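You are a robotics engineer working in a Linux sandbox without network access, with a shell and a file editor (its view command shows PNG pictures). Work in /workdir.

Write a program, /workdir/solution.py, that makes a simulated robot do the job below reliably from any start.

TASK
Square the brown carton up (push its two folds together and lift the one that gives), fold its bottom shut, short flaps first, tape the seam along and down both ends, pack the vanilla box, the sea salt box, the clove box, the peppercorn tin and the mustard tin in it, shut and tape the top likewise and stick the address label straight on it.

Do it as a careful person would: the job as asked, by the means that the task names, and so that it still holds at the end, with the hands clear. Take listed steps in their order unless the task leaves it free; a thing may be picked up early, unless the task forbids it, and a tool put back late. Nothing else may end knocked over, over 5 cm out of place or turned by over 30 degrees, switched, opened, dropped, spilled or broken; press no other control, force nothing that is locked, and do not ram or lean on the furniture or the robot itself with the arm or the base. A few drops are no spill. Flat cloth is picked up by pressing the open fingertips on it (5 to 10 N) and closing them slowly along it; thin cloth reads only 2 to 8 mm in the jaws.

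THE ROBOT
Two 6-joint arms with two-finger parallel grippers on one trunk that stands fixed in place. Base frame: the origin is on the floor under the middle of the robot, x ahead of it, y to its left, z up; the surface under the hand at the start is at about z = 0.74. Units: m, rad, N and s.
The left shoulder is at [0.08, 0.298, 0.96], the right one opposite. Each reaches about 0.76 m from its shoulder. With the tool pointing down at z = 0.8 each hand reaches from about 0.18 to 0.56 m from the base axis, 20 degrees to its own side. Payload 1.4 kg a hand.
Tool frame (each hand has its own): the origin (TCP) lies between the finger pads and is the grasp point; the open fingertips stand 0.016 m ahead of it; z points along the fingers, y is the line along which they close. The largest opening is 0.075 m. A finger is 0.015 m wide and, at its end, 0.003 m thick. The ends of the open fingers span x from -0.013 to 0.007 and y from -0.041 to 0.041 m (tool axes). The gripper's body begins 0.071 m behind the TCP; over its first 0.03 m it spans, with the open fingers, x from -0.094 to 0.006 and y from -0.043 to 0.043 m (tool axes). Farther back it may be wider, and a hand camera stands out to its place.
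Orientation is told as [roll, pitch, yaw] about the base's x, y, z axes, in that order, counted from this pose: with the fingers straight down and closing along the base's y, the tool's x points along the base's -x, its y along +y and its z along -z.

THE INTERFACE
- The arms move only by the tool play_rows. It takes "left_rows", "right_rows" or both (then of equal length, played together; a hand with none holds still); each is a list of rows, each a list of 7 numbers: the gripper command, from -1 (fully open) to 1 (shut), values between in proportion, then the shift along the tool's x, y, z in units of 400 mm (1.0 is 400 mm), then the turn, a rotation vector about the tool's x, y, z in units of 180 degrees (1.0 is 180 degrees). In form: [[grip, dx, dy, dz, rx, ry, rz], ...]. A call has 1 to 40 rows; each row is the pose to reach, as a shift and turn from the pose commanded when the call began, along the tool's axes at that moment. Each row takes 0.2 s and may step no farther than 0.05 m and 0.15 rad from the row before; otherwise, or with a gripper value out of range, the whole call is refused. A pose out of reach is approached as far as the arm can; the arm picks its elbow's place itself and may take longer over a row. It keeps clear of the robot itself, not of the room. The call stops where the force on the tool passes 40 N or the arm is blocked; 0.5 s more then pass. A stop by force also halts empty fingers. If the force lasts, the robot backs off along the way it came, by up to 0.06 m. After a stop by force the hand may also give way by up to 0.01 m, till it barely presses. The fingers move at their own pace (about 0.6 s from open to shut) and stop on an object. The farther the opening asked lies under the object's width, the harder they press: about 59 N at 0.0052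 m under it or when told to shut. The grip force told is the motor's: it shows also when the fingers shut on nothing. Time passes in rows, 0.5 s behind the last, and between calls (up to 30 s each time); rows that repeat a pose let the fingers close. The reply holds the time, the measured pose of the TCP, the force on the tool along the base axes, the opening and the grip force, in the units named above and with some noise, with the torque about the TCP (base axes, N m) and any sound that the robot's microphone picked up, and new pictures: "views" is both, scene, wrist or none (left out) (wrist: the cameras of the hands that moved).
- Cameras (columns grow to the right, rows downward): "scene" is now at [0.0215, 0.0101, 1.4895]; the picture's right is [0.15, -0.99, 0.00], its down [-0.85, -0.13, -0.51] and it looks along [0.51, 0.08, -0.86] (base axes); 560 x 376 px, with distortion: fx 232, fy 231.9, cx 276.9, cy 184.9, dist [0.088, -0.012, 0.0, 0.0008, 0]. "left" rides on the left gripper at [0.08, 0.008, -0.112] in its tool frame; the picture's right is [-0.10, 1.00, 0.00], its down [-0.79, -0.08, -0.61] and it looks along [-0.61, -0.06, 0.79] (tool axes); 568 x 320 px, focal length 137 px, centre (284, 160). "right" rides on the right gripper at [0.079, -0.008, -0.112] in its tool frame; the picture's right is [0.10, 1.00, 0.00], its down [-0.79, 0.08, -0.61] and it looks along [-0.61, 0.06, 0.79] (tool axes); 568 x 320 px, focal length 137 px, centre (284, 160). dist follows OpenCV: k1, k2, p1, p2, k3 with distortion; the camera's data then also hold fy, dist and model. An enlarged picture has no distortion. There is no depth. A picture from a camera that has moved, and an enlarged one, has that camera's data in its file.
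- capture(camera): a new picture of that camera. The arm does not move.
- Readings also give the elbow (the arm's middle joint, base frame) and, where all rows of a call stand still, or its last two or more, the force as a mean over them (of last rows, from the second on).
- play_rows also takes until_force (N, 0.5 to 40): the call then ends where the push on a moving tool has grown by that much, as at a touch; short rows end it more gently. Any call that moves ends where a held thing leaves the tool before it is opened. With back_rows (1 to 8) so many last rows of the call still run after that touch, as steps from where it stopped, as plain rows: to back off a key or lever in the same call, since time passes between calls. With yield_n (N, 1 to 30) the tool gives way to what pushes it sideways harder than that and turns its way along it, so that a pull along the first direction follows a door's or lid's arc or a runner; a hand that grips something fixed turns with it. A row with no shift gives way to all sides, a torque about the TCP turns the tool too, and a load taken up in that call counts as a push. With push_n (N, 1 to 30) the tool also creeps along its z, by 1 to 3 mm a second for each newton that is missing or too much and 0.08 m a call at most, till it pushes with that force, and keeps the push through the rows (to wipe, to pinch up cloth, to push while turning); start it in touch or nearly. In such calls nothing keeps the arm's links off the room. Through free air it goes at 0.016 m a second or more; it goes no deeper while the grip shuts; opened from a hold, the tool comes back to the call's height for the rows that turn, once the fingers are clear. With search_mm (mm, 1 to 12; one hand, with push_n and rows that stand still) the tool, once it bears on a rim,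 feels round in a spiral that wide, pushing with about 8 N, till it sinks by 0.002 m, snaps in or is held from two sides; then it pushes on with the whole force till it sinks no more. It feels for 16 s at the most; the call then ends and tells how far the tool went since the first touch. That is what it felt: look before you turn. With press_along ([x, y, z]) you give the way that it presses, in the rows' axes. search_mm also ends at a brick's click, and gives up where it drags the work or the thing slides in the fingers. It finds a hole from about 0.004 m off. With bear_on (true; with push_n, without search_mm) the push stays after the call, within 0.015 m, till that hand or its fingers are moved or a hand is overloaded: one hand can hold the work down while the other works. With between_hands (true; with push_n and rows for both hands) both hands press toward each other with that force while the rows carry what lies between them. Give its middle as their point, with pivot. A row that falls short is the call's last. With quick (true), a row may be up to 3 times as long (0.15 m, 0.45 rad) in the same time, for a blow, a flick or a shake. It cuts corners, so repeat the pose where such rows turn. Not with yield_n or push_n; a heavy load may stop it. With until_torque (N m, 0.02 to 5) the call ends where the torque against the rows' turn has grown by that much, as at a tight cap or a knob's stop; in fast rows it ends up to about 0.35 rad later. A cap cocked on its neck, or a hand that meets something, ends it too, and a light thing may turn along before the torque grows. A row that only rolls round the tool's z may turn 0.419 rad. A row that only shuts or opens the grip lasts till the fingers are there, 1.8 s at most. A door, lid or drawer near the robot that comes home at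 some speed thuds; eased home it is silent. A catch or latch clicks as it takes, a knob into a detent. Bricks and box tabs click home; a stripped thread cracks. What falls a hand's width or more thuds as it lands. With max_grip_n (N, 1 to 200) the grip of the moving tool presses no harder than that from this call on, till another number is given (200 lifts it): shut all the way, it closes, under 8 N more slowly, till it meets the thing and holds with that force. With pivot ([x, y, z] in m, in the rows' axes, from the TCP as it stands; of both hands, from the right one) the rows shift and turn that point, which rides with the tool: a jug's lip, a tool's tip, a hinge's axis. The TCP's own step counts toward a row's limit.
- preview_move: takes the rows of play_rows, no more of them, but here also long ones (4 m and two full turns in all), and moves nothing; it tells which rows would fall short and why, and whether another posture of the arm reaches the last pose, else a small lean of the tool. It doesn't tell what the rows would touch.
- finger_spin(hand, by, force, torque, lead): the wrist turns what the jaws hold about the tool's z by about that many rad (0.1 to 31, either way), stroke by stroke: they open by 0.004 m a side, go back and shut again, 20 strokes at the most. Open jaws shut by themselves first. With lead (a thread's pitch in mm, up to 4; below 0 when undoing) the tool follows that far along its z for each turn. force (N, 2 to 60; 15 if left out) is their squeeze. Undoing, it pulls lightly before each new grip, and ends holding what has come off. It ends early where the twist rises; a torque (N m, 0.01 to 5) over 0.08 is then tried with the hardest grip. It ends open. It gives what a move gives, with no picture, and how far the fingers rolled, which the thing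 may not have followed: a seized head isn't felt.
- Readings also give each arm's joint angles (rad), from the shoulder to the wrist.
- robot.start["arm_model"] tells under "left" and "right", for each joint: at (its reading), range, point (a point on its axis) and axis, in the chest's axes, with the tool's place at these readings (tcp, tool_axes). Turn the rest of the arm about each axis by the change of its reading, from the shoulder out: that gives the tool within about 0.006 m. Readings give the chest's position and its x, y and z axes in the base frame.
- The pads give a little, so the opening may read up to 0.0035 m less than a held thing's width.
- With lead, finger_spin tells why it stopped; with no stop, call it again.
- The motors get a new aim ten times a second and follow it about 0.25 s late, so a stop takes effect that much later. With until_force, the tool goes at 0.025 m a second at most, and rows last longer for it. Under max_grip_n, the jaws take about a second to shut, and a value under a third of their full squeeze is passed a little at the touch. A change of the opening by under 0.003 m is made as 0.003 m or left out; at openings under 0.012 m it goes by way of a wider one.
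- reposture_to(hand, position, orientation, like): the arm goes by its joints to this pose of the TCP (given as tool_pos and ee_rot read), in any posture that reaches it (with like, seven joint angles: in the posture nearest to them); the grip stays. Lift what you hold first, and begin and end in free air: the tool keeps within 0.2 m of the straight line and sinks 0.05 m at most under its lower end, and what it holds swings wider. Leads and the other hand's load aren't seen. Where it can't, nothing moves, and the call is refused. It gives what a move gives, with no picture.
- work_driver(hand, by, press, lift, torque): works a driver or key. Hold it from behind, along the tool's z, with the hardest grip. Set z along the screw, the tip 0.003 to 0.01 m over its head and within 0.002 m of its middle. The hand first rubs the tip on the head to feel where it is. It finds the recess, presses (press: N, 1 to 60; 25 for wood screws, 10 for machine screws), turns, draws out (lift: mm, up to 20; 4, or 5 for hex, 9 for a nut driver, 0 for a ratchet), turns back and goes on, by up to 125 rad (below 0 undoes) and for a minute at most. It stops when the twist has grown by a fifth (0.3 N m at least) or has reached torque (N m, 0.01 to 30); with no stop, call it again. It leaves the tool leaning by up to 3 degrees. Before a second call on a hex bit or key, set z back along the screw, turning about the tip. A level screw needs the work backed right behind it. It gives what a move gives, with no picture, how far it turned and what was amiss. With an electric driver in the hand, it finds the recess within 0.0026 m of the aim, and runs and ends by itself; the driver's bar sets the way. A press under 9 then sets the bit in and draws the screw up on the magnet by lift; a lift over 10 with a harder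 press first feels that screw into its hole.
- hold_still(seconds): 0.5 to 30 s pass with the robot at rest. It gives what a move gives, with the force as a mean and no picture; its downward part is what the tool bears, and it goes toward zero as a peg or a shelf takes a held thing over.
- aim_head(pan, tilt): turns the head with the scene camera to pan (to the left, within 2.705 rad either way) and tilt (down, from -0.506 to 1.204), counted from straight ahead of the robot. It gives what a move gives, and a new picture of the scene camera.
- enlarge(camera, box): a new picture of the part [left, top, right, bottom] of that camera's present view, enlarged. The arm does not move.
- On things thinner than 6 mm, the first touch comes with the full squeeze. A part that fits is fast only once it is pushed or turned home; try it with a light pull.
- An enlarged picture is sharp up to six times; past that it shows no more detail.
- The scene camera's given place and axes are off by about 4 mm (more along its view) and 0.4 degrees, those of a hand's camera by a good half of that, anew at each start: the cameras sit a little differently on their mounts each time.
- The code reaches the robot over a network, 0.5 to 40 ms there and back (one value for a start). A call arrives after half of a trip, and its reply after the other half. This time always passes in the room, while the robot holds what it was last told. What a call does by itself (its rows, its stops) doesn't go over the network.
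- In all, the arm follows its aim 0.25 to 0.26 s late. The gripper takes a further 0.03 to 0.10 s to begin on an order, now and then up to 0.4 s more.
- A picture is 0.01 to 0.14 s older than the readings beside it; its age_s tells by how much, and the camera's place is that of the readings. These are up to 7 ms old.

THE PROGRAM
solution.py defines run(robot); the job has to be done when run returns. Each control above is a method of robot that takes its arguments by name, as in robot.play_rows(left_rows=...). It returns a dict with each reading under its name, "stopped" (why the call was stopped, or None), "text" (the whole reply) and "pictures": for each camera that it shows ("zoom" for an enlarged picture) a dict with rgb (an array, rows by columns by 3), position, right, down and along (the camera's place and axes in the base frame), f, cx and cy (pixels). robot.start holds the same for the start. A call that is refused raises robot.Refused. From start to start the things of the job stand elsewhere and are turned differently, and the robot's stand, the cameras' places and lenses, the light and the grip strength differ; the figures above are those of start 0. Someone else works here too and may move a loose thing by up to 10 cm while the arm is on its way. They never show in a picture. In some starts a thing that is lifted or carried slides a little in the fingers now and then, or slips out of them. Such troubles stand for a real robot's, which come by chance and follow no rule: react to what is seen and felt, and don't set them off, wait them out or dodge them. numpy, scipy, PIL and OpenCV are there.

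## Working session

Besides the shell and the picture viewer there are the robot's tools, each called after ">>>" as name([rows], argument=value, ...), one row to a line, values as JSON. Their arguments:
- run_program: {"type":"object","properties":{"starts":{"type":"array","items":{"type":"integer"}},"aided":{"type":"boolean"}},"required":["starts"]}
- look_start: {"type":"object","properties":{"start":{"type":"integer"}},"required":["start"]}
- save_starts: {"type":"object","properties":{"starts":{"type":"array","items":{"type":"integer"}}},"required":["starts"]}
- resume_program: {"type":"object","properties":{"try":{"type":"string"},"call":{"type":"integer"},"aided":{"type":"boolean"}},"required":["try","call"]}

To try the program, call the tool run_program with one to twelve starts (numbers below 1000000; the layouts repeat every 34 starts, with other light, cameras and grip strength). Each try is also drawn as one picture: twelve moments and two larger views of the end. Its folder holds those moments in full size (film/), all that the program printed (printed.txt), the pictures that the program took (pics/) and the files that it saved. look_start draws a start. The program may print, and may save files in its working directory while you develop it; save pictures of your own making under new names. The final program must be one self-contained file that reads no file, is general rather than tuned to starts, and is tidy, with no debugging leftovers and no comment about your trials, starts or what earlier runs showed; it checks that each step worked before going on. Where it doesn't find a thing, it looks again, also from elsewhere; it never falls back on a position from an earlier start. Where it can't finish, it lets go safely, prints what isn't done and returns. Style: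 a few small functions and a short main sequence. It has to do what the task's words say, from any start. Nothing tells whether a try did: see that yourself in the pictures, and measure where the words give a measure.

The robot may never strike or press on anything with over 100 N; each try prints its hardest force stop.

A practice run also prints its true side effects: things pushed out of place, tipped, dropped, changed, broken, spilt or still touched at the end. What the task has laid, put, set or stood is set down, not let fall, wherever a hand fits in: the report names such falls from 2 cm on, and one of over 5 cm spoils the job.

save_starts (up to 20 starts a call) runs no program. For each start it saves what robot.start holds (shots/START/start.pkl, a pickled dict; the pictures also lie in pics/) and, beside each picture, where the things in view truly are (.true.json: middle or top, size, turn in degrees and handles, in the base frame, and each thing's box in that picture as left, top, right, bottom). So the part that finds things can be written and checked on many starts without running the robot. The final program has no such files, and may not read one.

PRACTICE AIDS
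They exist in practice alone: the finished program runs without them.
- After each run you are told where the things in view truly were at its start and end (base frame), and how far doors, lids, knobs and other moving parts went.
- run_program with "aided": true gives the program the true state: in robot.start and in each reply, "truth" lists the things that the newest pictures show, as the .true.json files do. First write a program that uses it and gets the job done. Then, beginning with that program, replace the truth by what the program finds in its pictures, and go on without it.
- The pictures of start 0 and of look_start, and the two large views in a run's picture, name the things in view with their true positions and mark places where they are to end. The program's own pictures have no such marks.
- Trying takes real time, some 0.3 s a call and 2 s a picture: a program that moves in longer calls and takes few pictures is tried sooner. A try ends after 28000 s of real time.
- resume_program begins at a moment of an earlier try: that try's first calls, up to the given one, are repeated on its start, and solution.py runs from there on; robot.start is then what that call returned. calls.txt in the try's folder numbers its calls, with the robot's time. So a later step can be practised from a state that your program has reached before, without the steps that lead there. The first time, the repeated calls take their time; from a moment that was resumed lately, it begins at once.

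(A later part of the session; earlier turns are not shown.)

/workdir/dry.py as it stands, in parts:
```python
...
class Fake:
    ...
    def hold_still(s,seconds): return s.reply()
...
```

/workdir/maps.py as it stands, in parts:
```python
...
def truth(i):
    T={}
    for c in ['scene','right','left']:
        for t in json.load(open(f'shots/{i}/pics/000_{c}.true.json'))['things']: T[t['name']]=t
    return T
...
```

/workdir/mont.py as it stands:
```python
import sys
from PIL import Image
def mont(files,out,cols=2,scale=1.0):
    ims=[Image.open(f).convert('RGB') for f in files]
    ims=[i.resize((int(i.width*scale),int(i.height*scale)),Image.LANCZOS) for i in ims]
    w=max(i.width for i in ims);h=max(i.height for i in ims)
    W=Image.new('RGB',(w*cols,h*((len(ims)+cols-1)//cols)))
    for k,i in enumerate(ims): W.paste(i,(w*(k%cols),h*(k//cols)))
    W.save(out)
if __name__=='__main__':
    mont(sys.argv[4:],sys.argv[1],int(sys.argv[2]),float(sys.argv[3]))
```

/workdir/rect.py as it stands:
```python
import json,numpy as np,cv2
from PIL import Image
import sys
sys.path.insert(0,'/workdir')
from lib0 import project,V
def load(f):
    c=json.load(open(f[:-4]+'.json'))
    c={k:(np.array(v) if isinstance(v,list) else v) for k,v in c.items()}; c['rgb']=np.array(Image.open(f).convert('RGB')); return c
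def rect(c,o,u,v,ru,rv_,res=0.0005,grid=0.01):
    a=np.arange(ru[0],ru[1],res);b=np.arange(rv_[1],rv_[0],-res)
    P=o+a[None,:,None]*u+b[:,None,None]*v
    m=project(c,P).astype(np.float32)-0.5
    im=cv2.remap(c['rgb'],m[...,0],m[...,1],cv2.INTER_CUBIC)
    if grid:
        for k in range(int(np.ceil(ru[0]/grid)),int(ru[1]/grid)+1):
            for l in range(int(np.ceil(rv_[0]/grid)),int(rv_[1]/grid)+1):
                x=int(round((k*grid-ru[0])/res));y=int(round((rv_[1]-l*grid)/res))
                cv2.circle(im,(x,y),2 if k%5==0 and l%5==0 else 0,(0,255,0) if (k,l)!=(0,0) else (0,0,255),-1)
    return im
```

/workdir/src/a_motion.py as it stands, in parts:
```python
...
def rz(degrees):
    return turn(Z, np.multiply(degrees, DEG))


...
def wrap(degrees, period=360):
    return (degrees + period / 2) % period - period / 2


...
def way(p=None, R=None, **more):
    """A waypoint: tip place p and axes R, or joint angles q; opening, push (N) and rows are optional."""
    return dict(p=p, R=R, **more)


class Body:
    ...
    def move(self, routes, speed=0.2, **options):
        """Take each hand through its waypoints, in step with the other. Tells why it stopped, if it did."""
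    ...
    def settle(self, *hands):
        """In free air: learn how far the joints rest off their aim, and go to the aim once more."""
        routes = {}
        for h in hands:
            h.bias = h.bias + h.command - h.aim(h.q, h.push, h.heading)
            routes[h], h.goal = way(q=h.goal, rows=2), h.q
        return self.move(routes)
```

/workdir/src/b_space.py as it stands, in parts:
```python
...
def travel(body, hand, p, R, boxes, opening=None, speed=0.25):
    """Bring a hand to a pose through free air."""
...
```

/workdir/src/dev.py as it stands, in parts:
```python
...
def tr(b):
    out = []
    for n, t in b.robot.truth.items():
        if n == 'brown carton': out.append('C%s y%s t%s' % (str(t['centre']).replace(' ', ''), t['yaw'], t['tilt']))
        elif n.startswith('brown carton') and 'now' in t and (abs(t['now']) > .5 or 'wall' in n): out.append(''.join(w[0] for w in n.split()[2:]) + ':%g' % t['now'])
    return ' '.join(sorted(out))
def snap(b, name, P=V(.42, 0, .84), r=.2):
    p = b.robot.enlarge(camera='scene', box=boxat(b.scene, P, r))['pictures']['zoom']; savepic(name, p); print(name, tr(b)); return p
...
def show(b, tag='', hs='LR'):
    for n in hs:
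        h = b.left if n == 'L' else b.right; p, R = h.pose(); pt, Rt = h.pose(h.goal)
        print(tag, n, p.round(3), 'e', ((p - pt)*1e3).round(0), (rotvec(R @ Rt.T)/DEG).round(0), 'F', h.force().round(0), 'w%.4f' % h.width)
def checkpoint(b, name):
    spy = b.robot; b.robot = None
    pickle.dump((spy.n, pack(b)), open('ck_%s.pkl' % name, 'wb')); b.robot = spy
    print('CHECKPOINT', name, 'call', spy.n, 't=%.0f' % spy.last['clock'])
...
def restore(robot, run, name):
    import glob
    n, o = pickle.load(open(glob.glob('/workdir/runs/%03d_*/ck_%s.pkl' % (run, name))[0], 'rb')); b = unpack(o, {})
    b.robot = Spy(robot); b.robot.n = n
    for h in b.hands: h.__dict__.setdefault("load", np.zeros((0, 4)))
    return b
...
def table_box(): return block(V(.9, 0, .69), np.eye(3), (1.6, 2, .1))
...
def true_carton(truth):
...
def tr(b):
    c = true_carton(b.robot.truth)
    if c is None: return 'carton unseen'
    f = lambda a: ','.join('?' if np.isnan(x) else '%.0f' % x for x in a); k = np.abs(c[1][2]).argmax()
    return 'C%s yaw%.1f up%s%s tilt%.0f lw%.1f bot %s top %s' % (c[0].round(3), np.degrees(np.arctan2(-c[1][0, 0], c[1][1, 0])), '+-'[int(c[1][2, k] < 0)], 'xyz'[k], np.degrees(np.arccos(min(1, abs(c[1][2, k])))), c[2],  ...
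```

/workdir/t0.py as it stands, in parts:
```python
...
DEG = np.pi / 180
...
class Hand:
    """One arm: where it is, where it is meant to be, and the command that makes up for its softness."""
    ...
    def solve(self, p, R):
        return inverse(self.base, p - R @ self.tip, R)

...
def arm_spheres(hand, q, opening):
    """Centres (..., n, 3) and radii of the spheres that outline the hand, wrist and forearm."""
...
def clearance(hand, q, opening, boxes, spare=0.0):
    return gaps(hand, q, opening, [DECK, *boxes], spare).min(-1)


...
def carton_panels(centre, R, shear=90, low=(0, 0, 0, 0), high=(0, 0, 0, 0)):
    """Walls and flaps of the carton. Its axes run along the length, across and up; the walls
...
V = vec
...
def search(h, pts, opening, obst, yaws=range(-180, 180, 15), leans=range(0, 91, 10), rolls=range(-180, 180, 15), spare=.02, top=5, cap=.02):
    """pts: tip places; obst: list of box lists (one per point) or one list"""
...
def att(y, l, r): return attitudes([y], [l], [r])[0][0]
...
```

```bash
cd /workdir; cat src/x_sq.py src/x_turn.py src/e6.py; cat mk.sh dry.py
```

```text
def T(b, n): return b.robot.truth[n]
def wall(b):
    for n, x in b.robot.truth.items():
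        if n.endswith('left wall') or n.endswith('right wall'): return x['now']
def shift_item(b, h, name, to, yaw=0, pitch=-10):
    R = rz(yaw) @ ry(pitch) @ DOWN; h.tip = np.zeros(3)
    for k in range(3):
        p = T(b, name)['centre'][:2]
        b.move({h: way(V(*p, .86), R, opening=OPEN)}); b.settle(h)
        b.move({h: [way(V(*p, .764)), way(opening=SHUT, rows=4)]}, .1)
        if h.width > .02: break
        b.move({h: way(V(*p, .86), R, opening=OPEN)}); cap(b, 'w', h.side)
    b.move({h: [way(V(*p, .85)), way(V(*to, .85)), way(V(*to, .765)), way(opening=OPEN, rows=4), way(V(*to, .88))]}, .15)
def square(b, x=.441, y=-.007, rl=33, w=.009):
    L, R = b.left, b.right
    RL = rx(-rl) @ ry(-15) @ DOWN; RR = rx(38) @ ry(-15) @ DOWN
    yl = y + .105; yr = y - .255
    L.tip = V(.004, -.003, .016); R.tip = V(.004, .003 + w/2, .016)
    b.move({L: way((x + .005, yl + .012, .86), RL, opening=0), R: way((x + .005, yr - .012, .86), RR, opening=w)})
    b.move({L: way((x + .005, yl + .012, .765)), R: way((x + .005, yr - .012, .77))}, .1); b.settle(L, R); show(b)
    b.move({L: way((x + .005, yl + .012, .742), push=(0, 0, -1)), R: way((x + .005, yr - .012, .747), push=(0, 0, -1))}, .05); show(b)
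    zl = L.pose()[0][2]; zr = R.pose()[0][2]
    snap(b, 'a0', V(x, y - .05, .8))
    b.move({L: way((x, yl, zl), push=(0, -3, -1.5)), R: way((x, yr, zr), push=(0, 3, -1.5))}, .03); show(b); print(tr(b))
    for F, z in ((8, .0), (8, .015), (11, .015), (14, .015), (17, .015), (22, .02)):
        s = z/.36
        b.move({L: way(push=(0, -F, F*s - 1)), R: way((x, yr, zr + z), push=(0, F, -F*s + .5))}, .03); print(F, z, tr(b))
        if wall(b) > 4: break
    else: raise Failed('no')
    show(b)
    b.sq = (x, y, zr, zl)
    arc(b, [(11, F), (13, F), (15, F), (17, F - 2), (20, 7), (24, 5)])
    arc(b, [(t, 4) for t in range(28, 61, 4)])
    arc(b, [(t, 3) for t in range(62, 91, 4)])
def corner(b, th):
    x, y, zr, zl = b.sq
    return V(x, y - .105 - .15*np.cos(th*DEG), zr - .005 + .15*np.sin(th*DEG))
def arc(b, ths):
    L, R = b.hands; x, y, zr, zl = b.sq; rs, ls = [], []
    for th, F in ths:
        f = corner(b, th); d = unit(V(x, y + .105, zl) - f)
        rs.append(way(f, push=F*d)); ls.append(way(push=-F*d*Y - 2*Z))
    b.move({R: rs, L: ls}); show(b, hs='R'); print(tr(b))
MIRROR = np.diag([1., -1, 1])
def mirror(R): return MIRROR @ R @ MIRROR
def roll_over(b, to, z1, psi=30, gam=-25, squeeze=5):
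    L, R = b.hands
    C, RC, lw, low, high = true_carton(b.robot.truth)
    panels = carton_panels(C, RC, 180 - lw, np.nan_to_num(low), np.nan_to_num(high)) + [table_box()]
    F0 = rz(np.degrees(np.arctan2(-RC[0, 0], RC[1, 0])))
    Rg = ry(psi) @ rx(-90) @ DOWN @ ry(gam); G = {L: Rg, R: mirror(Rg)}
    def both(C, F, gap=0., push=0., **k):
        return {h: way(C + F @ Y*h.sign*(.1085 + gap), F @ G[h], push=-push*h.sign*(F @ Y), **k) for h in b.hands}
    def go(legs, v): return b.move({h: [l[h] for l in legs] for h in b.hands}, v)
    for h in b.hands:
        h.tip = V(.005, 0, .016); w = both(C, F0, .03)[h]; travel(b, h, w['p'], w['R'], panels, .06)
    b.settle(L, R)
    go([both(C, F0), both(C, F0, 0, squeeze, rows=3)], .05); show(b); print(tr(b))
    up = lambda t: V(*(C[:2] + t*(np.array(to) - C[:2])), .905)
    go([both(up(0), F0, 0, squeeze)] + [both(up(t), rz((1 - t)*np.degrees(rotvec(F0)[2])) @ ry(90*t), 0, squeeze) for t in np.linspace(0, 1, 7)[1:]], .1); show(b); print(tr(b))
    go([both(V(*to, z1), ry(90), 0, squeeze)], .05); show(b); print(tr(b))
    go([both(V(*to, z1), ry(90), 0, 0), both(V(*to, z1), ry(90), .04)], .05)
    snap(b, 'turned', V(*to, .87))
def run(robot):
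    b = restore(robot, 23, 'o'); L, R = b.hands
    def over(ths, F=4):
        b.move({R: [way(corner(b, t), push=F*V(0, .2 - np.cos(t*DEG), -np.sin(t*DEG))) for t in ths]}); print(ths[-1], tr(b))
    b.robot.hold_still(seconds=30); print(tr(b))
    out = lambda t: corner(b, t) + .012*V(0, -np.cos(t*DEG), np.sin(t*DEG))
    over(range(130, 105, -4), 1)
    b.move({R: [way(out(100), push=(0, 0, 0)), way(out(90) + V(0, -.08, .02))]}, .05); snap(b, 'a0')
    checkpoint(b, 'tube')
    roll_over(b, (.42, 0), .8655)
    checkpoint(b, 'up')
#!/bin/bash
cd /workdir/src; cat "$@" > ../solution.py; python -c "import ast;ast.parse(open('/workdir/solution.py').read())"
"""dry.py START | RUN:NAME  -- runs solution.py on an ideal robot without contact"""
import sys,pickle,os,glob,runpy,numpy as np,json
from scipy.spatial.transform import Rotation as Rot
from maps import truth
os.makedirs('/workdir/dry',exist_ok=True)
i=int(sys.argv[1]); st=pickle.load(open('/workdir/shots/%d/start.pkl'%i,'rb')); st['truth']=list(truth(i).values())
G=runpy.run_path('/workdir/solution.py'); os.chdir('/workdir/dry')
D=np.diag([-1.,1,-1])
class Fake:
    class Refused(Exception): pass
    def __init__(s): s.start=st; s.st=dict(st); s.t=0
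    def sync(s,b):
        for h in b.hands:
            p,R=G['forward'](h.base,h.command)[:2]; s.put(h.side,p,R)
    def put(s,side,p,R): s.st[side+'_tool_pos']=p.tolist(); s.st[side+'_ee_rot']=Rot.from_matrix(R@D).as_euler('xyz').tolist()
    def reply(s,**k): s.st['clock']=s.t; return dict(s.st,stopped=None,text='',**k)
    def play_rows(s,left_rows=None,right_rows=None,**k):
        for side,rows in (('left',left_rows),('right',right_rows)):
            if rows is None: continue
            r=np.array(rows); assert 0<len(r)<=40 and np.abs(r).max()<=1,r
            z=np.vstack([np.zeros(7),r]); assert (np.linalg.norm(np.diff(z[:,1:4],axis=0),axis=1)*.4).max()<.05
            Q=Rot.from_rotvec(z[:,4:]*np.pi); assert (Q[:-1].inv()*Q[1:]).magnitude().max()<.15
            p=np.array(s.st[side+'_tool_pos']); R=Rot.from_euler('xyz',s.st[side+'_ee_rot']).as_matrix()@D
            s.put(side,p+R@r[-1,1:4]*.4,R@Q[-1].as_matrix()); w=(1-r[-1,0])/2*.075; s.st[side+'_width']=w if w>.001 else float(os.environ.get('W',0))
        s.t+=len(r)*.2+.5; return s.reply()
    def hold_still(s,seconds): return s.reply()
    def capture(s,camera): return s.reply()
    def aim_head(s,**k): return s.reply()
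    def enlarge(s,camera,box): return s.reply(pictures={"zoom":st["pictures"][camera]})
f=Fake(); g=G['run'].__globals__
if 'restore' in g:
    old=g['restore']
    def new(robot,*a):
        b=old(robot,*a); f.sync(b); return b
    g['restore']=new
    if not os.environ.get('V'):
        g['tr']=lambda b:''; g['show']=lambda *a,**k:None
G['run'](f); print('DRY OK t=%.0f'%f.t)
```

```bash
cd /workdir; ls runs | tail -5; ls runs/024*; ls runs/024*/film runs/024*/pics; ls shots/30 shots/30/pics; python - <<'E'
from maps import truth
import json
for n,t in truth(30).items(): print(n, {k:v for k,v in t.items() if k not in ('name','box')})
E
```

```text
020_start30
021_start30
022_start30
023_start30
024_start30
a0.cam
a0.png
calls.txt
ck_tube.pkl
ck_up.pkl
film
film.png
pics
printed.txt
replies.txt
solution.py
turned.cam
turned.png
runs/024_start30/film:
00_29s.png
01_34s.png
02_34s.png
03_67s.png
04_67s.png
05_73s.png
06_73s.png
07_80s.png
08_80s.png
09_88s.png
10_88s.png
11_91s.png

runs/024_start30/pics:
035_zoom.json
035_zoom.png
045_zoom.json
045_zoom.png
shots/30:
pics
start.pkl

shots/30/pics:
000_left.json
000_left.png
000_left.true.json
000_right.json
000_right.png
000_right.true.json
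000_scene.json
000_scene.png
000_scene.true.json
brown carton {'centre': [0.441, -0.007, 0.742], 'size': [0.21, 0.101, 0.004], 'yaw': -90.0, 'tilt': 0, 'foot_top_z': [0.74, 0.743]}
vanilla box {'centre': [0.63, 0.241, 0.753], 'size': [0.115, 0.032, 0.026], 'yaw': 88.0, 'tilt': 0, 'foot_top_z': [0.74, 0.766]}
brown carton inside {'top': [0.396, -0.007, 0.818], 'size': [0.198, 0.138], 'yaw': -90.0}
sea salt box {'centre': [0.624, 0.038, 0.76], 'size': [0.066, 0.046, 0.04], 'yaw': -25.0, 'tilt': 0, 'foot_top_z': [0.74, 0.78]}
clove box {'centre': [0.67, -0.112, 0.758], 'size': [0.06, 0.042, 0.036], 'yaw': -67.0, 'tilt': 0, 'foot_top_z': [0.74, 0.776]}
peppercorn tin {'centre': [0.475, 0.169, 0.76], 'size': [0.053, 0.053, 0.04], 'yaw': 166.0, 'tilt': 0, 'foot_top_z': [0.74, 0.78]}
mustard tin {'centre': [0.38, 0.342, 0.76], 'size': [0.053, 0.053, 0.04], 'yaw': 124.0, 'tilt': 0, 'foot_top_z': [0.74, 0.78]}
address label {'centre': [0.6, -0.375, 0.815], 'size': [0.076, 0.114, 0.0], 'yaw': -90.0, 'tilt': 0, 'foot_top_z': [0.814, 0.816]}
brown carton back bottom flap {'centre': [0.352, -0.157, 0.751], 'handles': [[0.322, -0.191, 0.751]], 'moves': 'turns', 'axis': [0.0, -1.0, 0.0], 'pivot': [0.39, -0.157, 0.751], 'now': 0.0, 'shut_open': [90.0, 0.0]}
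brown carton back wall {'centre': [0.441, -0.157, 0.751], 'moves': 'turns', 'axis': [-1.0, 0.0, 0.0], 'pivot': [0.44, -0.262, 0.749], 'now': 178.0, 'shut_open': [90.0, 0.0]}
brown carton back top flap {'centre': [0.529, -0.157, 0.751], 'handles': [[0.559, -0.157, 0.751]], 'moves': 'turns', 'axis': [0.0, 1.0, 0.0], 'pivot': [0.491, -0.157, 0.751], 'now': 0.0, 'shut_open': [90.0, 0.0]}
brown carton front bottom flap {'centre': [0.352, -0.007, 0.742], 'handles': [[0.322, 0.027, 0.742]], 'moves': 'turns', 'axis': [0.0, 1.0, 0.0], 'pivot': [0.39, -0.007, 0.742], 'now': 0.0, 'shut_open': [90.0, 0.0]}
brown carton left bottom flap {'centre': [0.356, 0.023, 0.748], 'handles': [[0.326, -0.001, 0.749]], 'moves': 'turns', 'axis': [0.0, -1.0, 0.03], 'pivot': [0.394, 0.023, 0.748], 'now': 0.0, 'shut_open': [90.0, 0.0]}
brown carton left wall {'centre': [0.441, 0.023, 0.748], 'moves': 'turns', 'axis': [-1.0, 0.0, 0.0], 'pivot': [0.441, -0.052, 0.749], 'now': 2.0, 'shut_open': [90.0, 0.0]}
brown carton left top flap {'centre': [0.526, 0.023, 0.748], 'handles': [[0.556, 0.023, 0.748]], 'moves': 'turns', 'axis': [0.0, 1.0, -0.03], 'pivot': [0.488, 0.023, 0.748], 'now': 0.0, 'shut_open': [90.0, 0.0]}
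label feeder {'centre': [0.626, -0.375, 0.777], 'size': [0.12, 0.118, 0.075], 'yaw': -90.0, 'tilt': 0, 'foot_top_z': [0.74, 0.815]}
```

View /workdir/start0/pics/000_scene.png

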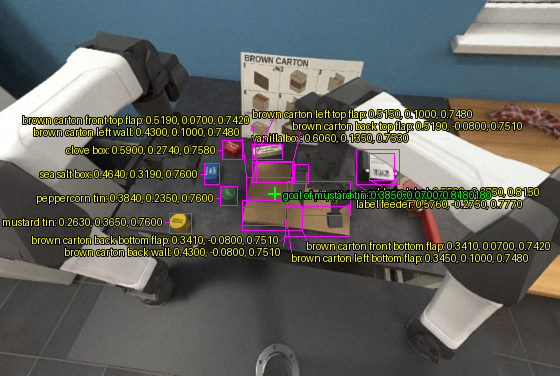

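View /workdir/runs/024_start30/film.png

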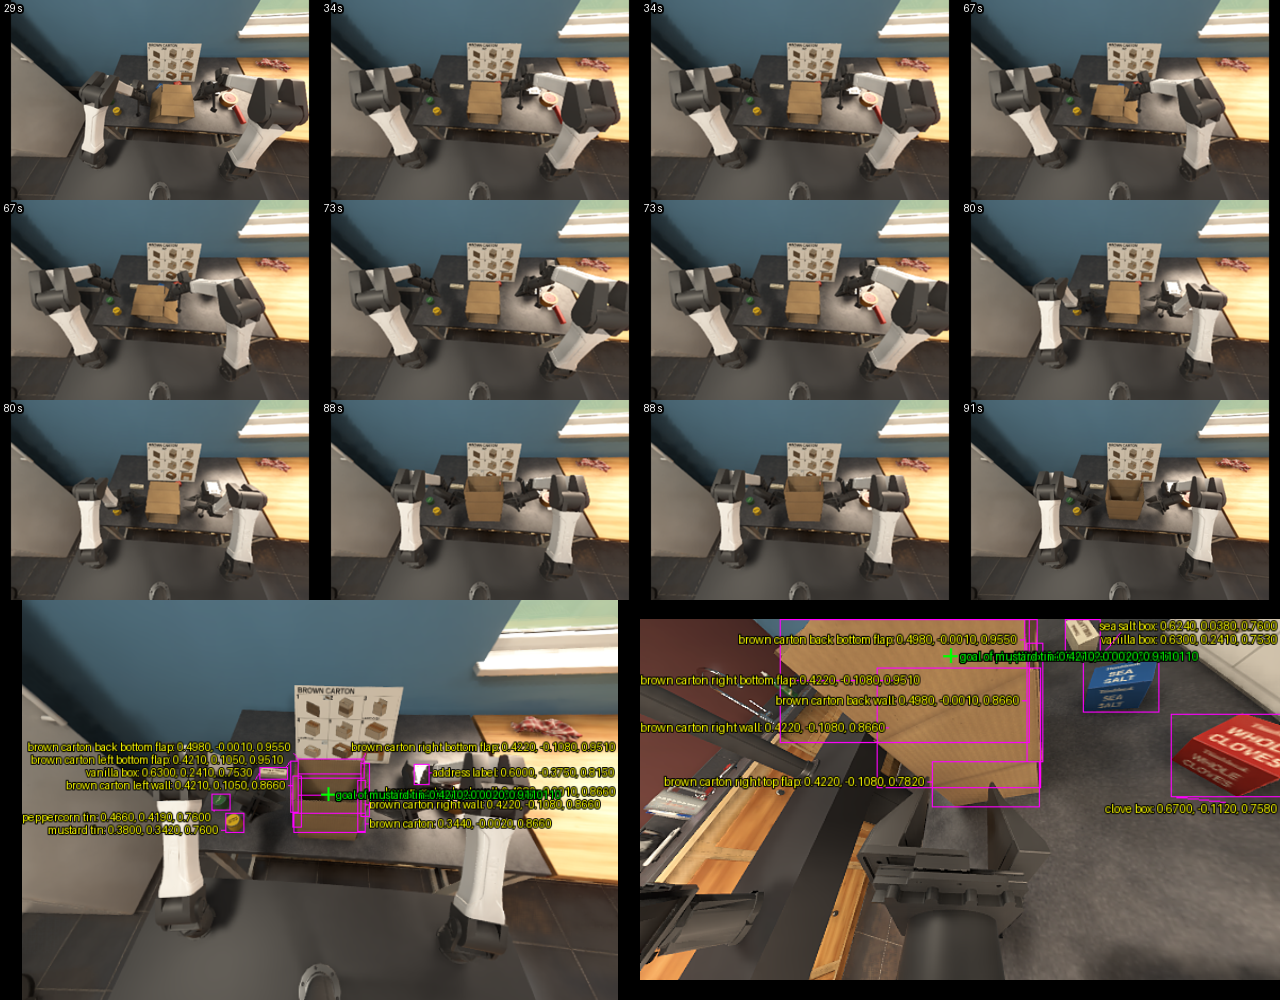

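```bash
cd /workdir; ls pics; ls runs/00*/ | head -80; tail -c 2500 runs/024_start30/replies.txt
```

```text
a.png
all0.png
all1.png
all2.png
b.png
m.png
runs/002_start1/:
pics

runs/004_start5/:
calls.txt
card.png
card1.png
card2.png
card3.png
card4.png
carton.png
feeder.png
film
film.png
gun.png
pics
printed.txt
solution.py

runs/005_start5/:
a0.png
a1.png
a2.png
a3.png
a4.png
a5.png
a6.png
a7.png
a8.png
a9.png
b0.png
b1.png
b2.png
b3.png
b4.png
b5.png
calls.txt
film
film.png
pics
printed.txt
solution.py

runs/006_start5/:
a0.png
a1.png
a2.png
b0.png
b1.png
b2.png
b3.png
b4.png
b5.png
b6.png
calls.txt
film
film.png
pics
printed.txt
solution.py

runs/007_start0/:
a0.png
a1.png
a2.png
a3.png
a4.png
a5.png
a6.png
calls.txt
film
film.png
pics
printed.txt
solution.py

runs/008_start5/:
calls.txt
f.png
film
02] | left_elbow: [0.2688, 0.2972, 1.144] | right_tool_pos: [0.4194, -0.1249, 0.9066] | right_ee_rot: [-0.927, 0.904, -2.374] | right_wrist_force: [0.6, -6.5, -1.0] | right_torque: [0.08, 0.0, 0.16] | right_width: 0.0595 | right_finger_force: 0.0 | right_joint angles: [0.016, 0.785, 0.0, 1.651, 1.203, 0.436, 1.593] | right_elbow: [0.2669, -0.297, 1.1471] | left joints allow a turn about the tool's z of: [3.84, -0.349] | right joints allow a turn about the tool's z of: [0.349, -3.84] | chest position: [-0.0, 0.0, 0.96] | chest axes: [[1.0, 0.0, 0.0], [0.0, 1.0, 0.0], [0.0, 0.0, 1.0]] | head pan, tilt: [0.07, 0.988]
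#31 play_rows clock: 89.7 | left_tool_pos: [0.4215, 0.1244, 0.8675] | left_ee_rot: [0.963, 0.904, 2.415] | left_wrist_force: [-1.0, 5.8, 3.5] | left_torque: [-0.05, 0.05, -0.2] | left_width: 0.0605 | left_finger_force: 1.1 | left_joint angles: [0.016, 0.89, 0.0, 1.658, 1.098, 0.415, 1.6] | left_elbow: [0.2851, 0.2971, 1.126] | right_tool_pos: [0.4209, -0.1257, 0.868] | right_ee_rot: [-0.92, 0.913, -2.365] | right_wrist_force: [0.2, -6.3, 0.9] | right_torque: [-0.01, -0.05, 0.14] | right_width: 0.0595 | right_finger_force: 0.0 | right_joint angles: [0.014, 0.885, 0.0, 1.653, 1.105, 0.436, 1.58] | right_elbow: [0.2839, -0.2969, 1.1271] | left joints allow a turn about the tool's z of: [3.84, -0.349] | right joints allow a turn about the tool's z of: [0.349, -3.84] | chest position: [-0.0, 0.0, 0.96] | chest axes: [[1.0, 0.0, 0.0], [0.0, 1.0, 0.0], [0.0, 0.0, 1.0]] | head pan, tilt: [0.07, 0.988]
#32 play_rows clock: 91.4 | left_tool_pos: [0.4217, 0.1663, 0.8641] | left_ee_rot: [0.955, 0.902, 2.412] | left_wrist_force: [-3.1, -2.0, 0.5] | left_torque: [-0.05, 0.02, 0.04] | left_width: 0.0605 | left_finger_force: 0.0 | left_joint angles: [-0.096, 0.951, 0.0, 1.581, 1.293, 0.48, 1.4] | left_elbow: [0.294, 0.3221, 1.1131] | right_tool_pos: [0.4213, -0.1651, 0.8691] | right_ee_rot: [-0.948, 0.909, -2.401] | right_wrist_force: [-3.7, 2.4, 1.7] | right_torque: [0.02, -0.08, -0.04] | right_width: 0.0595 | right_finger_force: 0.1 | right_joint angles: [-0.093, 0.937, 0.0, 1.585, 1.299, 0.48, 1.396] | right_elbow: [0.292, -0.3211, 1.1158] | left joints allow a turn about the tool's z of: [3.491, -0.524] | right joints allow a turn about the tool's z of: [0.524, -3.491] | chest position: [-0.0, 0.0, 0.96] | chest axes: [[1.0, 0.0, 0.0], [0.0, 1.0, 0.0], [0.0, 0.0, 1.0]] | head pan, tilt: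 [0.07, 0.988]
#33 enlarge 3.34 times; it has an f, cx and cy of its own
```

```bash
cd /workdir; python mont.py pics/m.png 2 1 runs/004_start5/card.png runs/004_start5/gun.png runs/004_start5/feeder.png runs/004_start5/carton.png; python -c "
from PIL import Image; print(Image.open('pics/m.png').size)"
```

```text
(1120, 750)
```

View /workdir/pics/m.png

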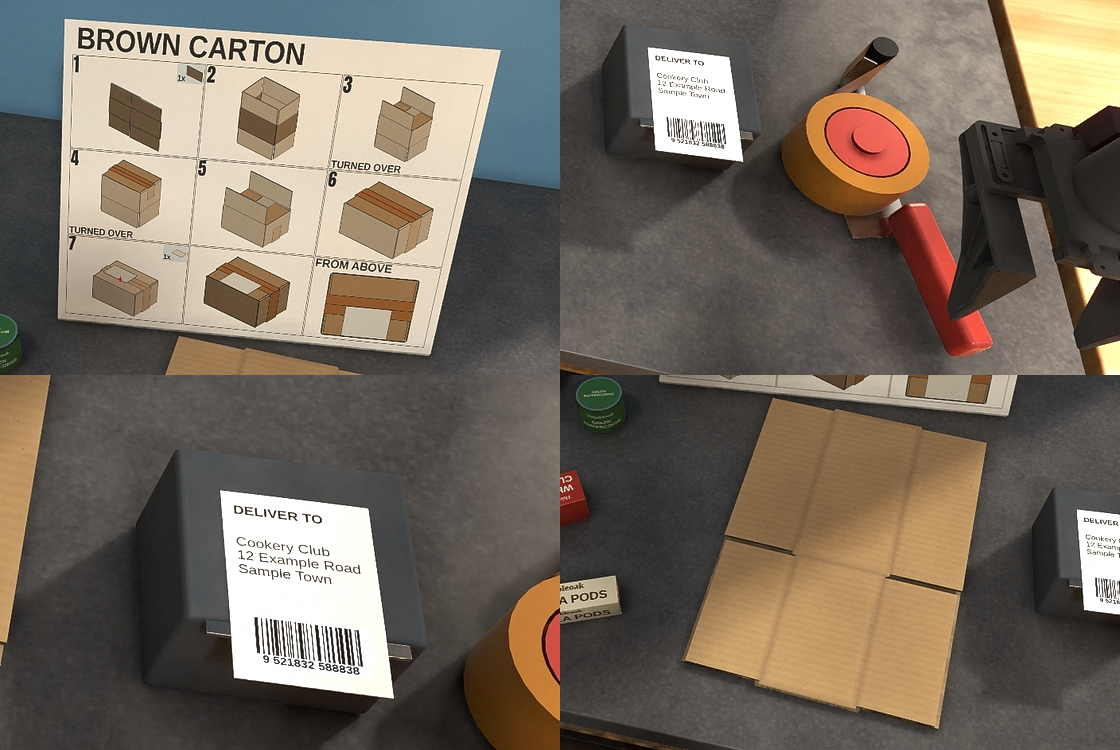

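```bash
cd /workdir; cat src/a_motion.py src/b_space.py src/dev.py > t0.py; cat > t.py <<'E'
from t0 import *
import pickle
st=pickle.load(open('shots/30/start.pkl','rb'))
L,R=Hand('left',st),Hand('right',st)
C=V(.421,0,.866); RC=np.array([[0,1,0],[1,0,0],[0,0,-1.]])
L.tip=V(0,0,.016)
def arcp(th,r=.055): return V(.421,.105-r*np.sin(th*DEG)+.004*np.cos(th*DEG),.913+r*np.cos(th*DEG)+.004*np.sin(th*DEG))
for yaw in (-90,-75,-60):
  for lean in (30,40,50,60):
    out=[]
    for th in (-15,0,45,90,125):
        q,m=L.solve(arcp(th),att(yaw,lean,0)); P=carton_panels(C,RC,90,(0,th,0,th))
        cen,rad=arm_spheres(L,q,.03)
        out.append('%.2f/%.3f/%.3f'%(m,clearance(L,q,.03,P,.025),(cen[:,1]-rad).min()))
    print(yaw,lean,out)
print('long')
# long flaps: tip path for near flap (x<c) and far flap
def arcl(th,s,y,r=.055): return V(.421+s*(.075-r*np.sin(th*DEG)+.004*np.cos(th*DEG)),y,.9165+r*np.cos(th*DEG)+.004*np.sin(th*DEG))
for s in (-1,1):
  for y in (0.,.04):
    print(s,y)
    ths=(-10,30,60,90)
    search(L,[arcl(t,s,y) for t in ths],0.,[carton_panels(C,RC,90,(t,90,t,90)) for t in ths],top=4,spare=.03)
E
python t.py
```

```text
-90 30 ['0.34/0.005/0.088', '0.34/0.004/0.074', '0.43/0.008/0.034', '0.58/0.020/0.015', '0.70/0.008/0.023']
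-90 40 ['0.43/0.006/0.111', '0.44/0.002/0.096', '0.56/0.011/0.056', '0.73/0.017/0.037', '0.84/0.003/0.045']
-90 50 ['0.51/0.003/0.115', '0.54/0.002/0.101', '0.70/0.015/0.061', '0.74/0.013/0.042', '0.73/-0.001/0.049']
-90 60 ['0.50/0.001/0.117', '0.51/0.003/0.103', '0.54/0.018/0.063', '0.56/0.009/0.044', '0.55/-0.002/0.051']
-75 30 ['0.52/0.004/0.081', '0.52/0.000/0.067', '0.59/0.007/0.027', '0.74/0.020/0.008', '0.86/0.005/0.015']
-75 40 ['0.68/0.002/0.102', '0.69/0.001/0.088', '0.80/0.009/0.048', '0.96/0.017/0.029', '1.02/0.000/0.037']
-75 50 ['0.78/0.001/0.111', '0.80/0.003/0.096', '0.86/0.012/0.056', '0.89/0.013/0.037', '0.88/-0.004/0.045']
-75 60 ['0.61/0.002/0.112', '0.64/0.002/0.098', '0.71/0.014/0.058', '0.75/0.009/0.039', '0.73/-0.004/0.047']
-60 30 ['0.65/-0.002/0.075', '0.65/-0.000/0.061', '0.71/0.008/0.021', '0.85/0.016/0.002', '0.98/0.003/0.010']
-60 40 ['0.87/0.001/0.095', '0.87/0.003/0.080', '0.96/0.009/0.040', '1.12/0.006/0.021', '1.08/-0.001/0.029']
-60 50 ['0.96/0.002/0.107', '0.99/0.004/0.093', '1.05/0.010/0.053', '0.97/-0.001/0.034', '0.89/-0.003/0.042']
-60 60 ['0.83/0.001/0.109', '0.86/0.003/0.095', '0.85/0.010/0.055', '0.78/-0.005/0.036', '0.71/-0.003/0.043']
long
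-1 0.0
  att [ 0 30  0] clear 0.016 margin 0.51 [-0.9  0.3  1.5  1.  -0.4 -0.9]
  att [-15  30 105] clear 0.016 margin 0.68 [-1.1  0.2  1.7  0.9 -0.4  1.1]
  att [-15  30 -15] clear 0.016 margin 0.65 [-0.9  0.2  1.6  0.9 -0.3 -0.8]
  att [-30  40  90] clear 0.016 margin 0.79 [-1.1  0.   2.   0.5 -0.3  1.1]
-1 0.04
  att [ 0 30  0] clear 0.016 margin 0.57 [-0.9  0.2  1.7  1.  -0.4 -0.8]
  att [-15  30 105] clear 0.016 margin 0.73 [-1.   0.1  1.9  0.8 -0.4  1.1]
  att [-15  30 -15] clear 0.016 margin 0.69 [-0.8  0.1  1.8  0.8 -0.3 -0.7]
  att [-30  40  90] clear 0.016 margin 0.73 [-1.  -0.1  2.1  0.5 -0.3  1.2]
1 0.0
  att [ 0 40  0] clear 0.015 margin 0.62 [-0.7  0.7  1.   0.9 -0.4 -0.6]
  att [-15  40   0] clear 0.014 margin 0.77 [-0.6  0.6  1.2  0.7 -0.2 -0.3]
  att [-15  40 -15] clear 0.014 margin 0.81 [-0.6  0.6  1.2  0.7 -0.2 -0.5]
  att [  0  40 -15] clear 0.013 margin 0.69 [-0.7  0.6  1.1  0.8 -0.4 -0.8]
1 0.04
  att [ 0 40  0] clear 0.015 margin 0.76 [-0.6  0.5  1.2  0.8 -0.4 -0.5]
  att [-15  30 -15] clear 0.015 margin 0.54 [-0.5  0.6  1.   1.  -0.1 -0.5]
  att [-15  30   0] clear 0.015 margin 0.52 [-0.6  0.7  0.9  1.  -0.1 -0.3]
  att [-15  40   0] clear 0.014 margin 0.87 [-0.6  0.5  1.3  0.7 -0.2 -0.2]
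```

```bash
cd /workdir; cat > src/x_flap.py <<'E'
def cart(b):
    C, RC, lw, low, high = true_carton(b.robot.truth)
    yaw = np.degrees(np.arctan2(-RC[0, 0], RC[1, 0])); yaw = wrap(yaw, 180)
    return C, rz(yaw), carton_panels(C, RC, 180 - lw, np.nan_to_num(low), np.nan_to_num(high)) + [table_box()]
def short_flaps(b, ends=(120,), lean=45, r=.058, hold=0):
    L, R = b.hands; C, F, P = cart(b)
    def at(h, th, off=.004): return C + F @ V(0, h.sign*(.105 - r*np.sin(th*DEG) + off*np.cos(th*DEG)), .047 + r*np.cos(th*DEG) + off*np.sin(th*DEG))
    for h in b.hands:
        h.tip = V(0, 0, .016); travel(b, h, at(h, 0, .03), F @ att(-90*h.sign, lean, 0), P, .03)
    b.settle(L, R)
    th0 = 0
    for e in ends:
        b.move({h: [way(at(h, t), F @ att(-90*h.sign, np.interp(t, [0, 90, 130], [lean, 40, 32]), 0)) for t in np.arange(th0, e + 1, 5)] for h in b.hands}, .08); print('in', e, tr(b)); show(b)
        if hold: b.robot.hold_still(seconds=hold)
        b.move({h: [way(at(h, t), F @ att(-90*h.sign, np.interp(t, [0, 90, 130], [lean, 40, 32]), 0)) for t in np.arange(e, 39, -5)] for h in b.hands}, .08); print('  out', tr(b)); th0 = 40
E
cat > src/e7.py <<'E'
def run(robot):
    b = restore(robot, 24, 'up'); L, R = b.hands
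    snap(b, 'a0', V(.42, 0, .9))
    short_flaps(b, (90, 105, 120, 135, 145))
    snap(b, 'a1', V(.42, 0, .9))
    checkpoint(b, 'short')
E
./mk.sh a_motion.py b_space.py dev.py x_flap.py e7.py
```

```text
(no output)
```

>>> resume_program(try="024_start30", call=33, aided=true)

```text
start 30: the program ran to its end; ended at 154 s after 17 calls; force stops 0; side effects: none; picture: runs/025_start30/film.png
truly, at the start (base frame, m): brown carton middle [0.441, -0.007, 0.742], turned -90.0 degrees; vanilla box middle [0.63, 0.241, 0.753], turned 88.0 degrees; brown carton inside top [0.396, -0.007, 0.818], turned -90.0 degrees; sea salt box middle [0.624, 0.038, 0.76], turned -25.0 degrees; clove box middle [0.67, -0.112, 0.758], turned -67.0 degrees; peppercorn tin middle [0.475, 0.169, 0.76], turned 166.0 degrees; mustard tin middle [0.38, 0.342, 0.76], turned 124.0 degrees; address label middle [0.6, -0.375, 0.815], turned -90.0 degrees; brown carton back bottom flap middle [0.352, -0.157, 0.751], turned to 0.0 degrees (shut 90.0, open 0.0); brown carton back wall middle [0.441, -0.157, 0.751], turned to 178.0 degrees (shut 90.0, open 0.0); brown carton back top flap middle [0.529, -0.157, 0.751], turned to 0.0 degrees (shut 90.0, open 0.0); brown carton front bottom flap middle [0.352, -0.007, 0.742], turned to 0.0 degrees (shut 90.0, open 0.0); brown carton left bottom flap middle [0.356, 0.023, 0.748], turned to 0.0 degrees (shut 90.0, open 0.0); brown carton left wall middle [0.441, 0.023, 0.748], turned to 2.0 degrees (shut 90.0, open 0.0); brown carton left top flap middle [0.526, 0.023, 0.748], turned to 0.0 degrees (shut 90.0, open 0.0); label feeder middle [0.626, -0.375, 0.777], turned -90.0 degrees
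truly, at the end (base frame, m): brown carton middle [0.347, -0.002, 0.866], turned -89.0 degrees; vanilla box middle [0.63, 0.241, 0.753], turned 88.0 degrees; brown carton inside top [0.424, -0.001, 0.911], turned -89.0 degrees; sea salt box middle [0.624, 0.038, 0.76], turned -25.0 degrees; peppercorn tin middle [0.466, 0.419, 0.76], turned 167.0 degrees; mustard tin middle [0.38, 0.342, 0.76], turned 124.0 degrees; address label middle [0.6, -0.375, 0.815], turned -90.0 degrees; brown carton left bottom flap middle [0.423, 0.068, 0.924], turned to 74.2 degrees (shut 90.0, open 0.0); brown carton right bottom flap middle [0.425, -0.072, 0.924], turned to 74.3 degrees (shut 90.0, open 0.0); brown carton left wall middle [0.423, 0.105, 0.866], turned to 89.5 degrees (shut 90.0, open 0.0); brown carton right wall middle [0.425, -0.109, 0.866], turned to 89.5 degrees (shut 90.0, open 0.0); brown carton front bottom flap middle [0.347, -0.002, 0.955], turned to 0.2 degrees (shut 90.0, open 0.0); brown carton back bottom flap middle [0.501, -0.002, 0.955], turned to 0.0 degrees (shut 90.0, open 0.0); brown carton back wall middle [0.501, -0.002, 0.866], turned to 90.5 degrees (shut 90.0, open 0.0); brown carton left top flap middle [0.423, 0.105, 0.782], turned to -0.0 degrees (shut 90.0, open 0.0); brown carton right top flap middle [0.425, -0.109, 0.782], turned to 0.0 degrees (shut 90.0, open 0.0)
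truly, parts that move: brown carton back bottom flap turns from 90 (shut) to 0 (open) degrees: 0 at the start, 0 to 0 on the way, 0 at the end; brown carton back wall turns from 90 (shut) to 0 (open) degrees: 178 at the start, 45 to 178 on the way, 90.5 at the end; brown carton back top flap turns from 90 (shut) to 0 (open) degrees: 0 at the start, 0 to 1.7 on the way, 1.7 at the end; brown carton front bottom flap turns from 90 (shut) to 0 (open) degrees: 0 at the start, 0 to 0.2 on the way, 0.2 at the end; brown carton left bottom flap turns from 90 (shut) to 0 (open) degrees: 0 at the start, 0 to 136.5 on the way, 74.2 at the end; brown carton left wall turns from 90 (shut) to 0 (open) degrees: 2 at the start, 2 to 135 on the way, 89.5 at the end; brown carton left top flap turns from 90 (shut) to 0 (open) degrees: 0 at the start, 0 to 0 on the way, -0 at the end; brown carton right wall turns from 90 (shut) to 0 (open) degrees: 91.4 at the start, 89.5 to 135 on the way, 89.5 at the end
a0 C[ 0.421 -0.001  0.866] yaw0.3 up-z tilt0 lw89.9 bot ?,-0,0,0 top ?,-0,?,0
in 90 C[ 0.424 -0.001  0.866] yaw0.2 up-z tilt0 lw89.8 bot 0,86,0,83 top ?,-0,?,?
 L [0.422 0.052 0.926] e [1. 6. 8.] [ 0. -0.  1.] F [ 1. -3. -5.] w0.0304
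 R [ 0.423 -0.052  0.929] e [ 1. -4. 11.] [ 0. -1. -1.] F [ 1.  3. -5.] w0.0297
  out C[ 0.423 -0.001  0.866] yaw0.6 up-z tilt0 lw89.7 bot 0,43,0,42 top ?,-0,?,?
in 105 C[ 0.424 -0.002  0.866] yaw0.7 up-z tilt0 lw89.7 bot 0,100,0,100 top ?,-0,?,?
 L [0.423 0.047 0.913] e [ 1.  1. 11.] [-1. -1.  0.] F [ 1. -3. -6.] w0.0304
 R [ 0.426 -0.045  0.914] e [ 4.  4. 12.] [ 1. -2. -0.] F [ 0.  1. -4.] w0.0297
  out C[ 0.423 -0.002  0.866] yaw0.8 up-z tilt0 lw89.7 bot 0,52,0,52 top ?,?,?,0
in 120 C[ 0.425 -0.002  0.866] yaw0.9 up-z tilt0 lw89.6 bot 0,111,0,111 top ?,?,?,0
 L [0.426 0.042 0.9  ] e [ 5. -9. 13.] [-3. -2. -1.] F [ 1.  0. -5.] w0.0304
 R [ 0.427 -0.045  0.902] e [ 5.  9. 14.] [ 3. -2.  0.] F [ 1.  0. -5.] w0.0297
  out C[ 0.424 -0.001  0.866] yaw0.7 up-z tilt0 lw89.6 bot 0,59,0,59 top ?,?,?,0
in 135 C[ 0.424 -0.001  0.866] yaw0.9 up-z tilt0 lw89.6 bot 0,125,0,124 top ?,-0,?,?
 L [0.426 0.048 0.886] e [  5. -12.  11.] [-3. -2. -1.] F [ 0.  1. -3.] w0.0304
 R [ 0.426 -0.05   0.889] e [ 5. 12. 14.] [ 3. -2.  1.] F [ 1. -0. -5.] w0.0297
  out C[ 0.424 -0.001  0.866] yaw0.8 up-z tilt0 lw89.6 bot 0,67,0,68 top ?,?,?,0
in 145 C[ 0.424 -0.001  0.866] yaw0.6 up-z tilt0 lw89.6 bot ?,136,0,136 top ?,-0,?,0
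 L [0.428 0.056 0.879] e [  7. -11.  10.] [-3. -2. -1.] F [ 0.  1. -3.] w0.0304
 R [ 0.427 -0.059  0.88 ] e [ 5. 11. 12.] [ 3. -2.  1.] F [ 1.  0. -5.] w0.0297
  out C[ 0.424 -0.001  0.866] yaw0.5 up-z tilt0 lw89.5 bot 0,74,0,74 top ?,-0,?,?
a1 C[ 0.424 -0.001  0.866] yaw0.5 up-z tilt0 lw89.5 bot 0,74,0,74 top ?,-0,?,?
CHECKPOINT short call 50 t=154
```

```bash
cd /workdir; cat maps.py; python maps.py; python -c "
from PIL import Image; print(Image.open('pics/a.png').size)"
```

```text
from rect import *
import pickle
def truth(i):
    T={}
    for c in ['scene','right','left']:
        for t in json.load(open(f'shots/{i}/pics/000_{c}.true.json'))['things']: T[t['name']]=t
    return T
if __name__=='__main__':
  ims=[]
  for i in range(34):
    c=pickle.load(open(f'shots/{i}/start.pkl','rb'))['pictures']['scene']; T=truth(i)
    res=.004
    im=rect(c,V(0,0,.74),V(0,-1,0),V(1,0,0),(-.6,.6),(.1,.9),res=res,grid=0); im=(255*(im/255)**.7).astype('u1')
    px=lambda p:np.stack([(-p[...,1]+.6)/res,(.9-p[...,0])/res],-1).round().astype(np.int32)
    def box(c,s,y,col):
        a=y*np.pi/180;u=V(np.cos(a),np.sin(a));v=V(-u[1],u[0])
        cv2.polylines(im,[px(np.array([V(*c[:2])+u*s[0]/2*i+v*s[1]/2*j for i,j in((1,1),(1,-1),(-1,-1),(-1,1))]))],True,col)
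    for n,t in T.items():
        if ('box' in n or 'tin' in n or 'gun' in n): box(t['centre'],t['size'],t['yaw'],(0,255,255))
    t=T['address label'];a=t['yaw']*np.pi/180; box(V(*t['centre'][:2])+.026*V(-np.sin(a),np.cos(a)),(.12,.118),t['yaw'],(255,0,255))
    t=T['brown carton inside'];a=t['yaw']*np.pi/180; box(V(*t['top'][:2])+.045*V(-np.sin(a),np.cos(a))+.075*V(np.cos(a),np.sin(a)),(.36,.252),t['yaw'],(255,255,0))
    cv2.circle(im,tuple(px(V(.42,0))),2,(255,0,0),-1); cv2.putText(im,str(i),(3,16),0,.6,(255,255,0),2)
    ims.append(im)
  ims+=[0*im]*2
  Image.fromarray(np.vstack([np.hstack(ims[6*k:6*k+6]) for k in range(6)])).save('pics/a.png')
(1800, 1200)
```

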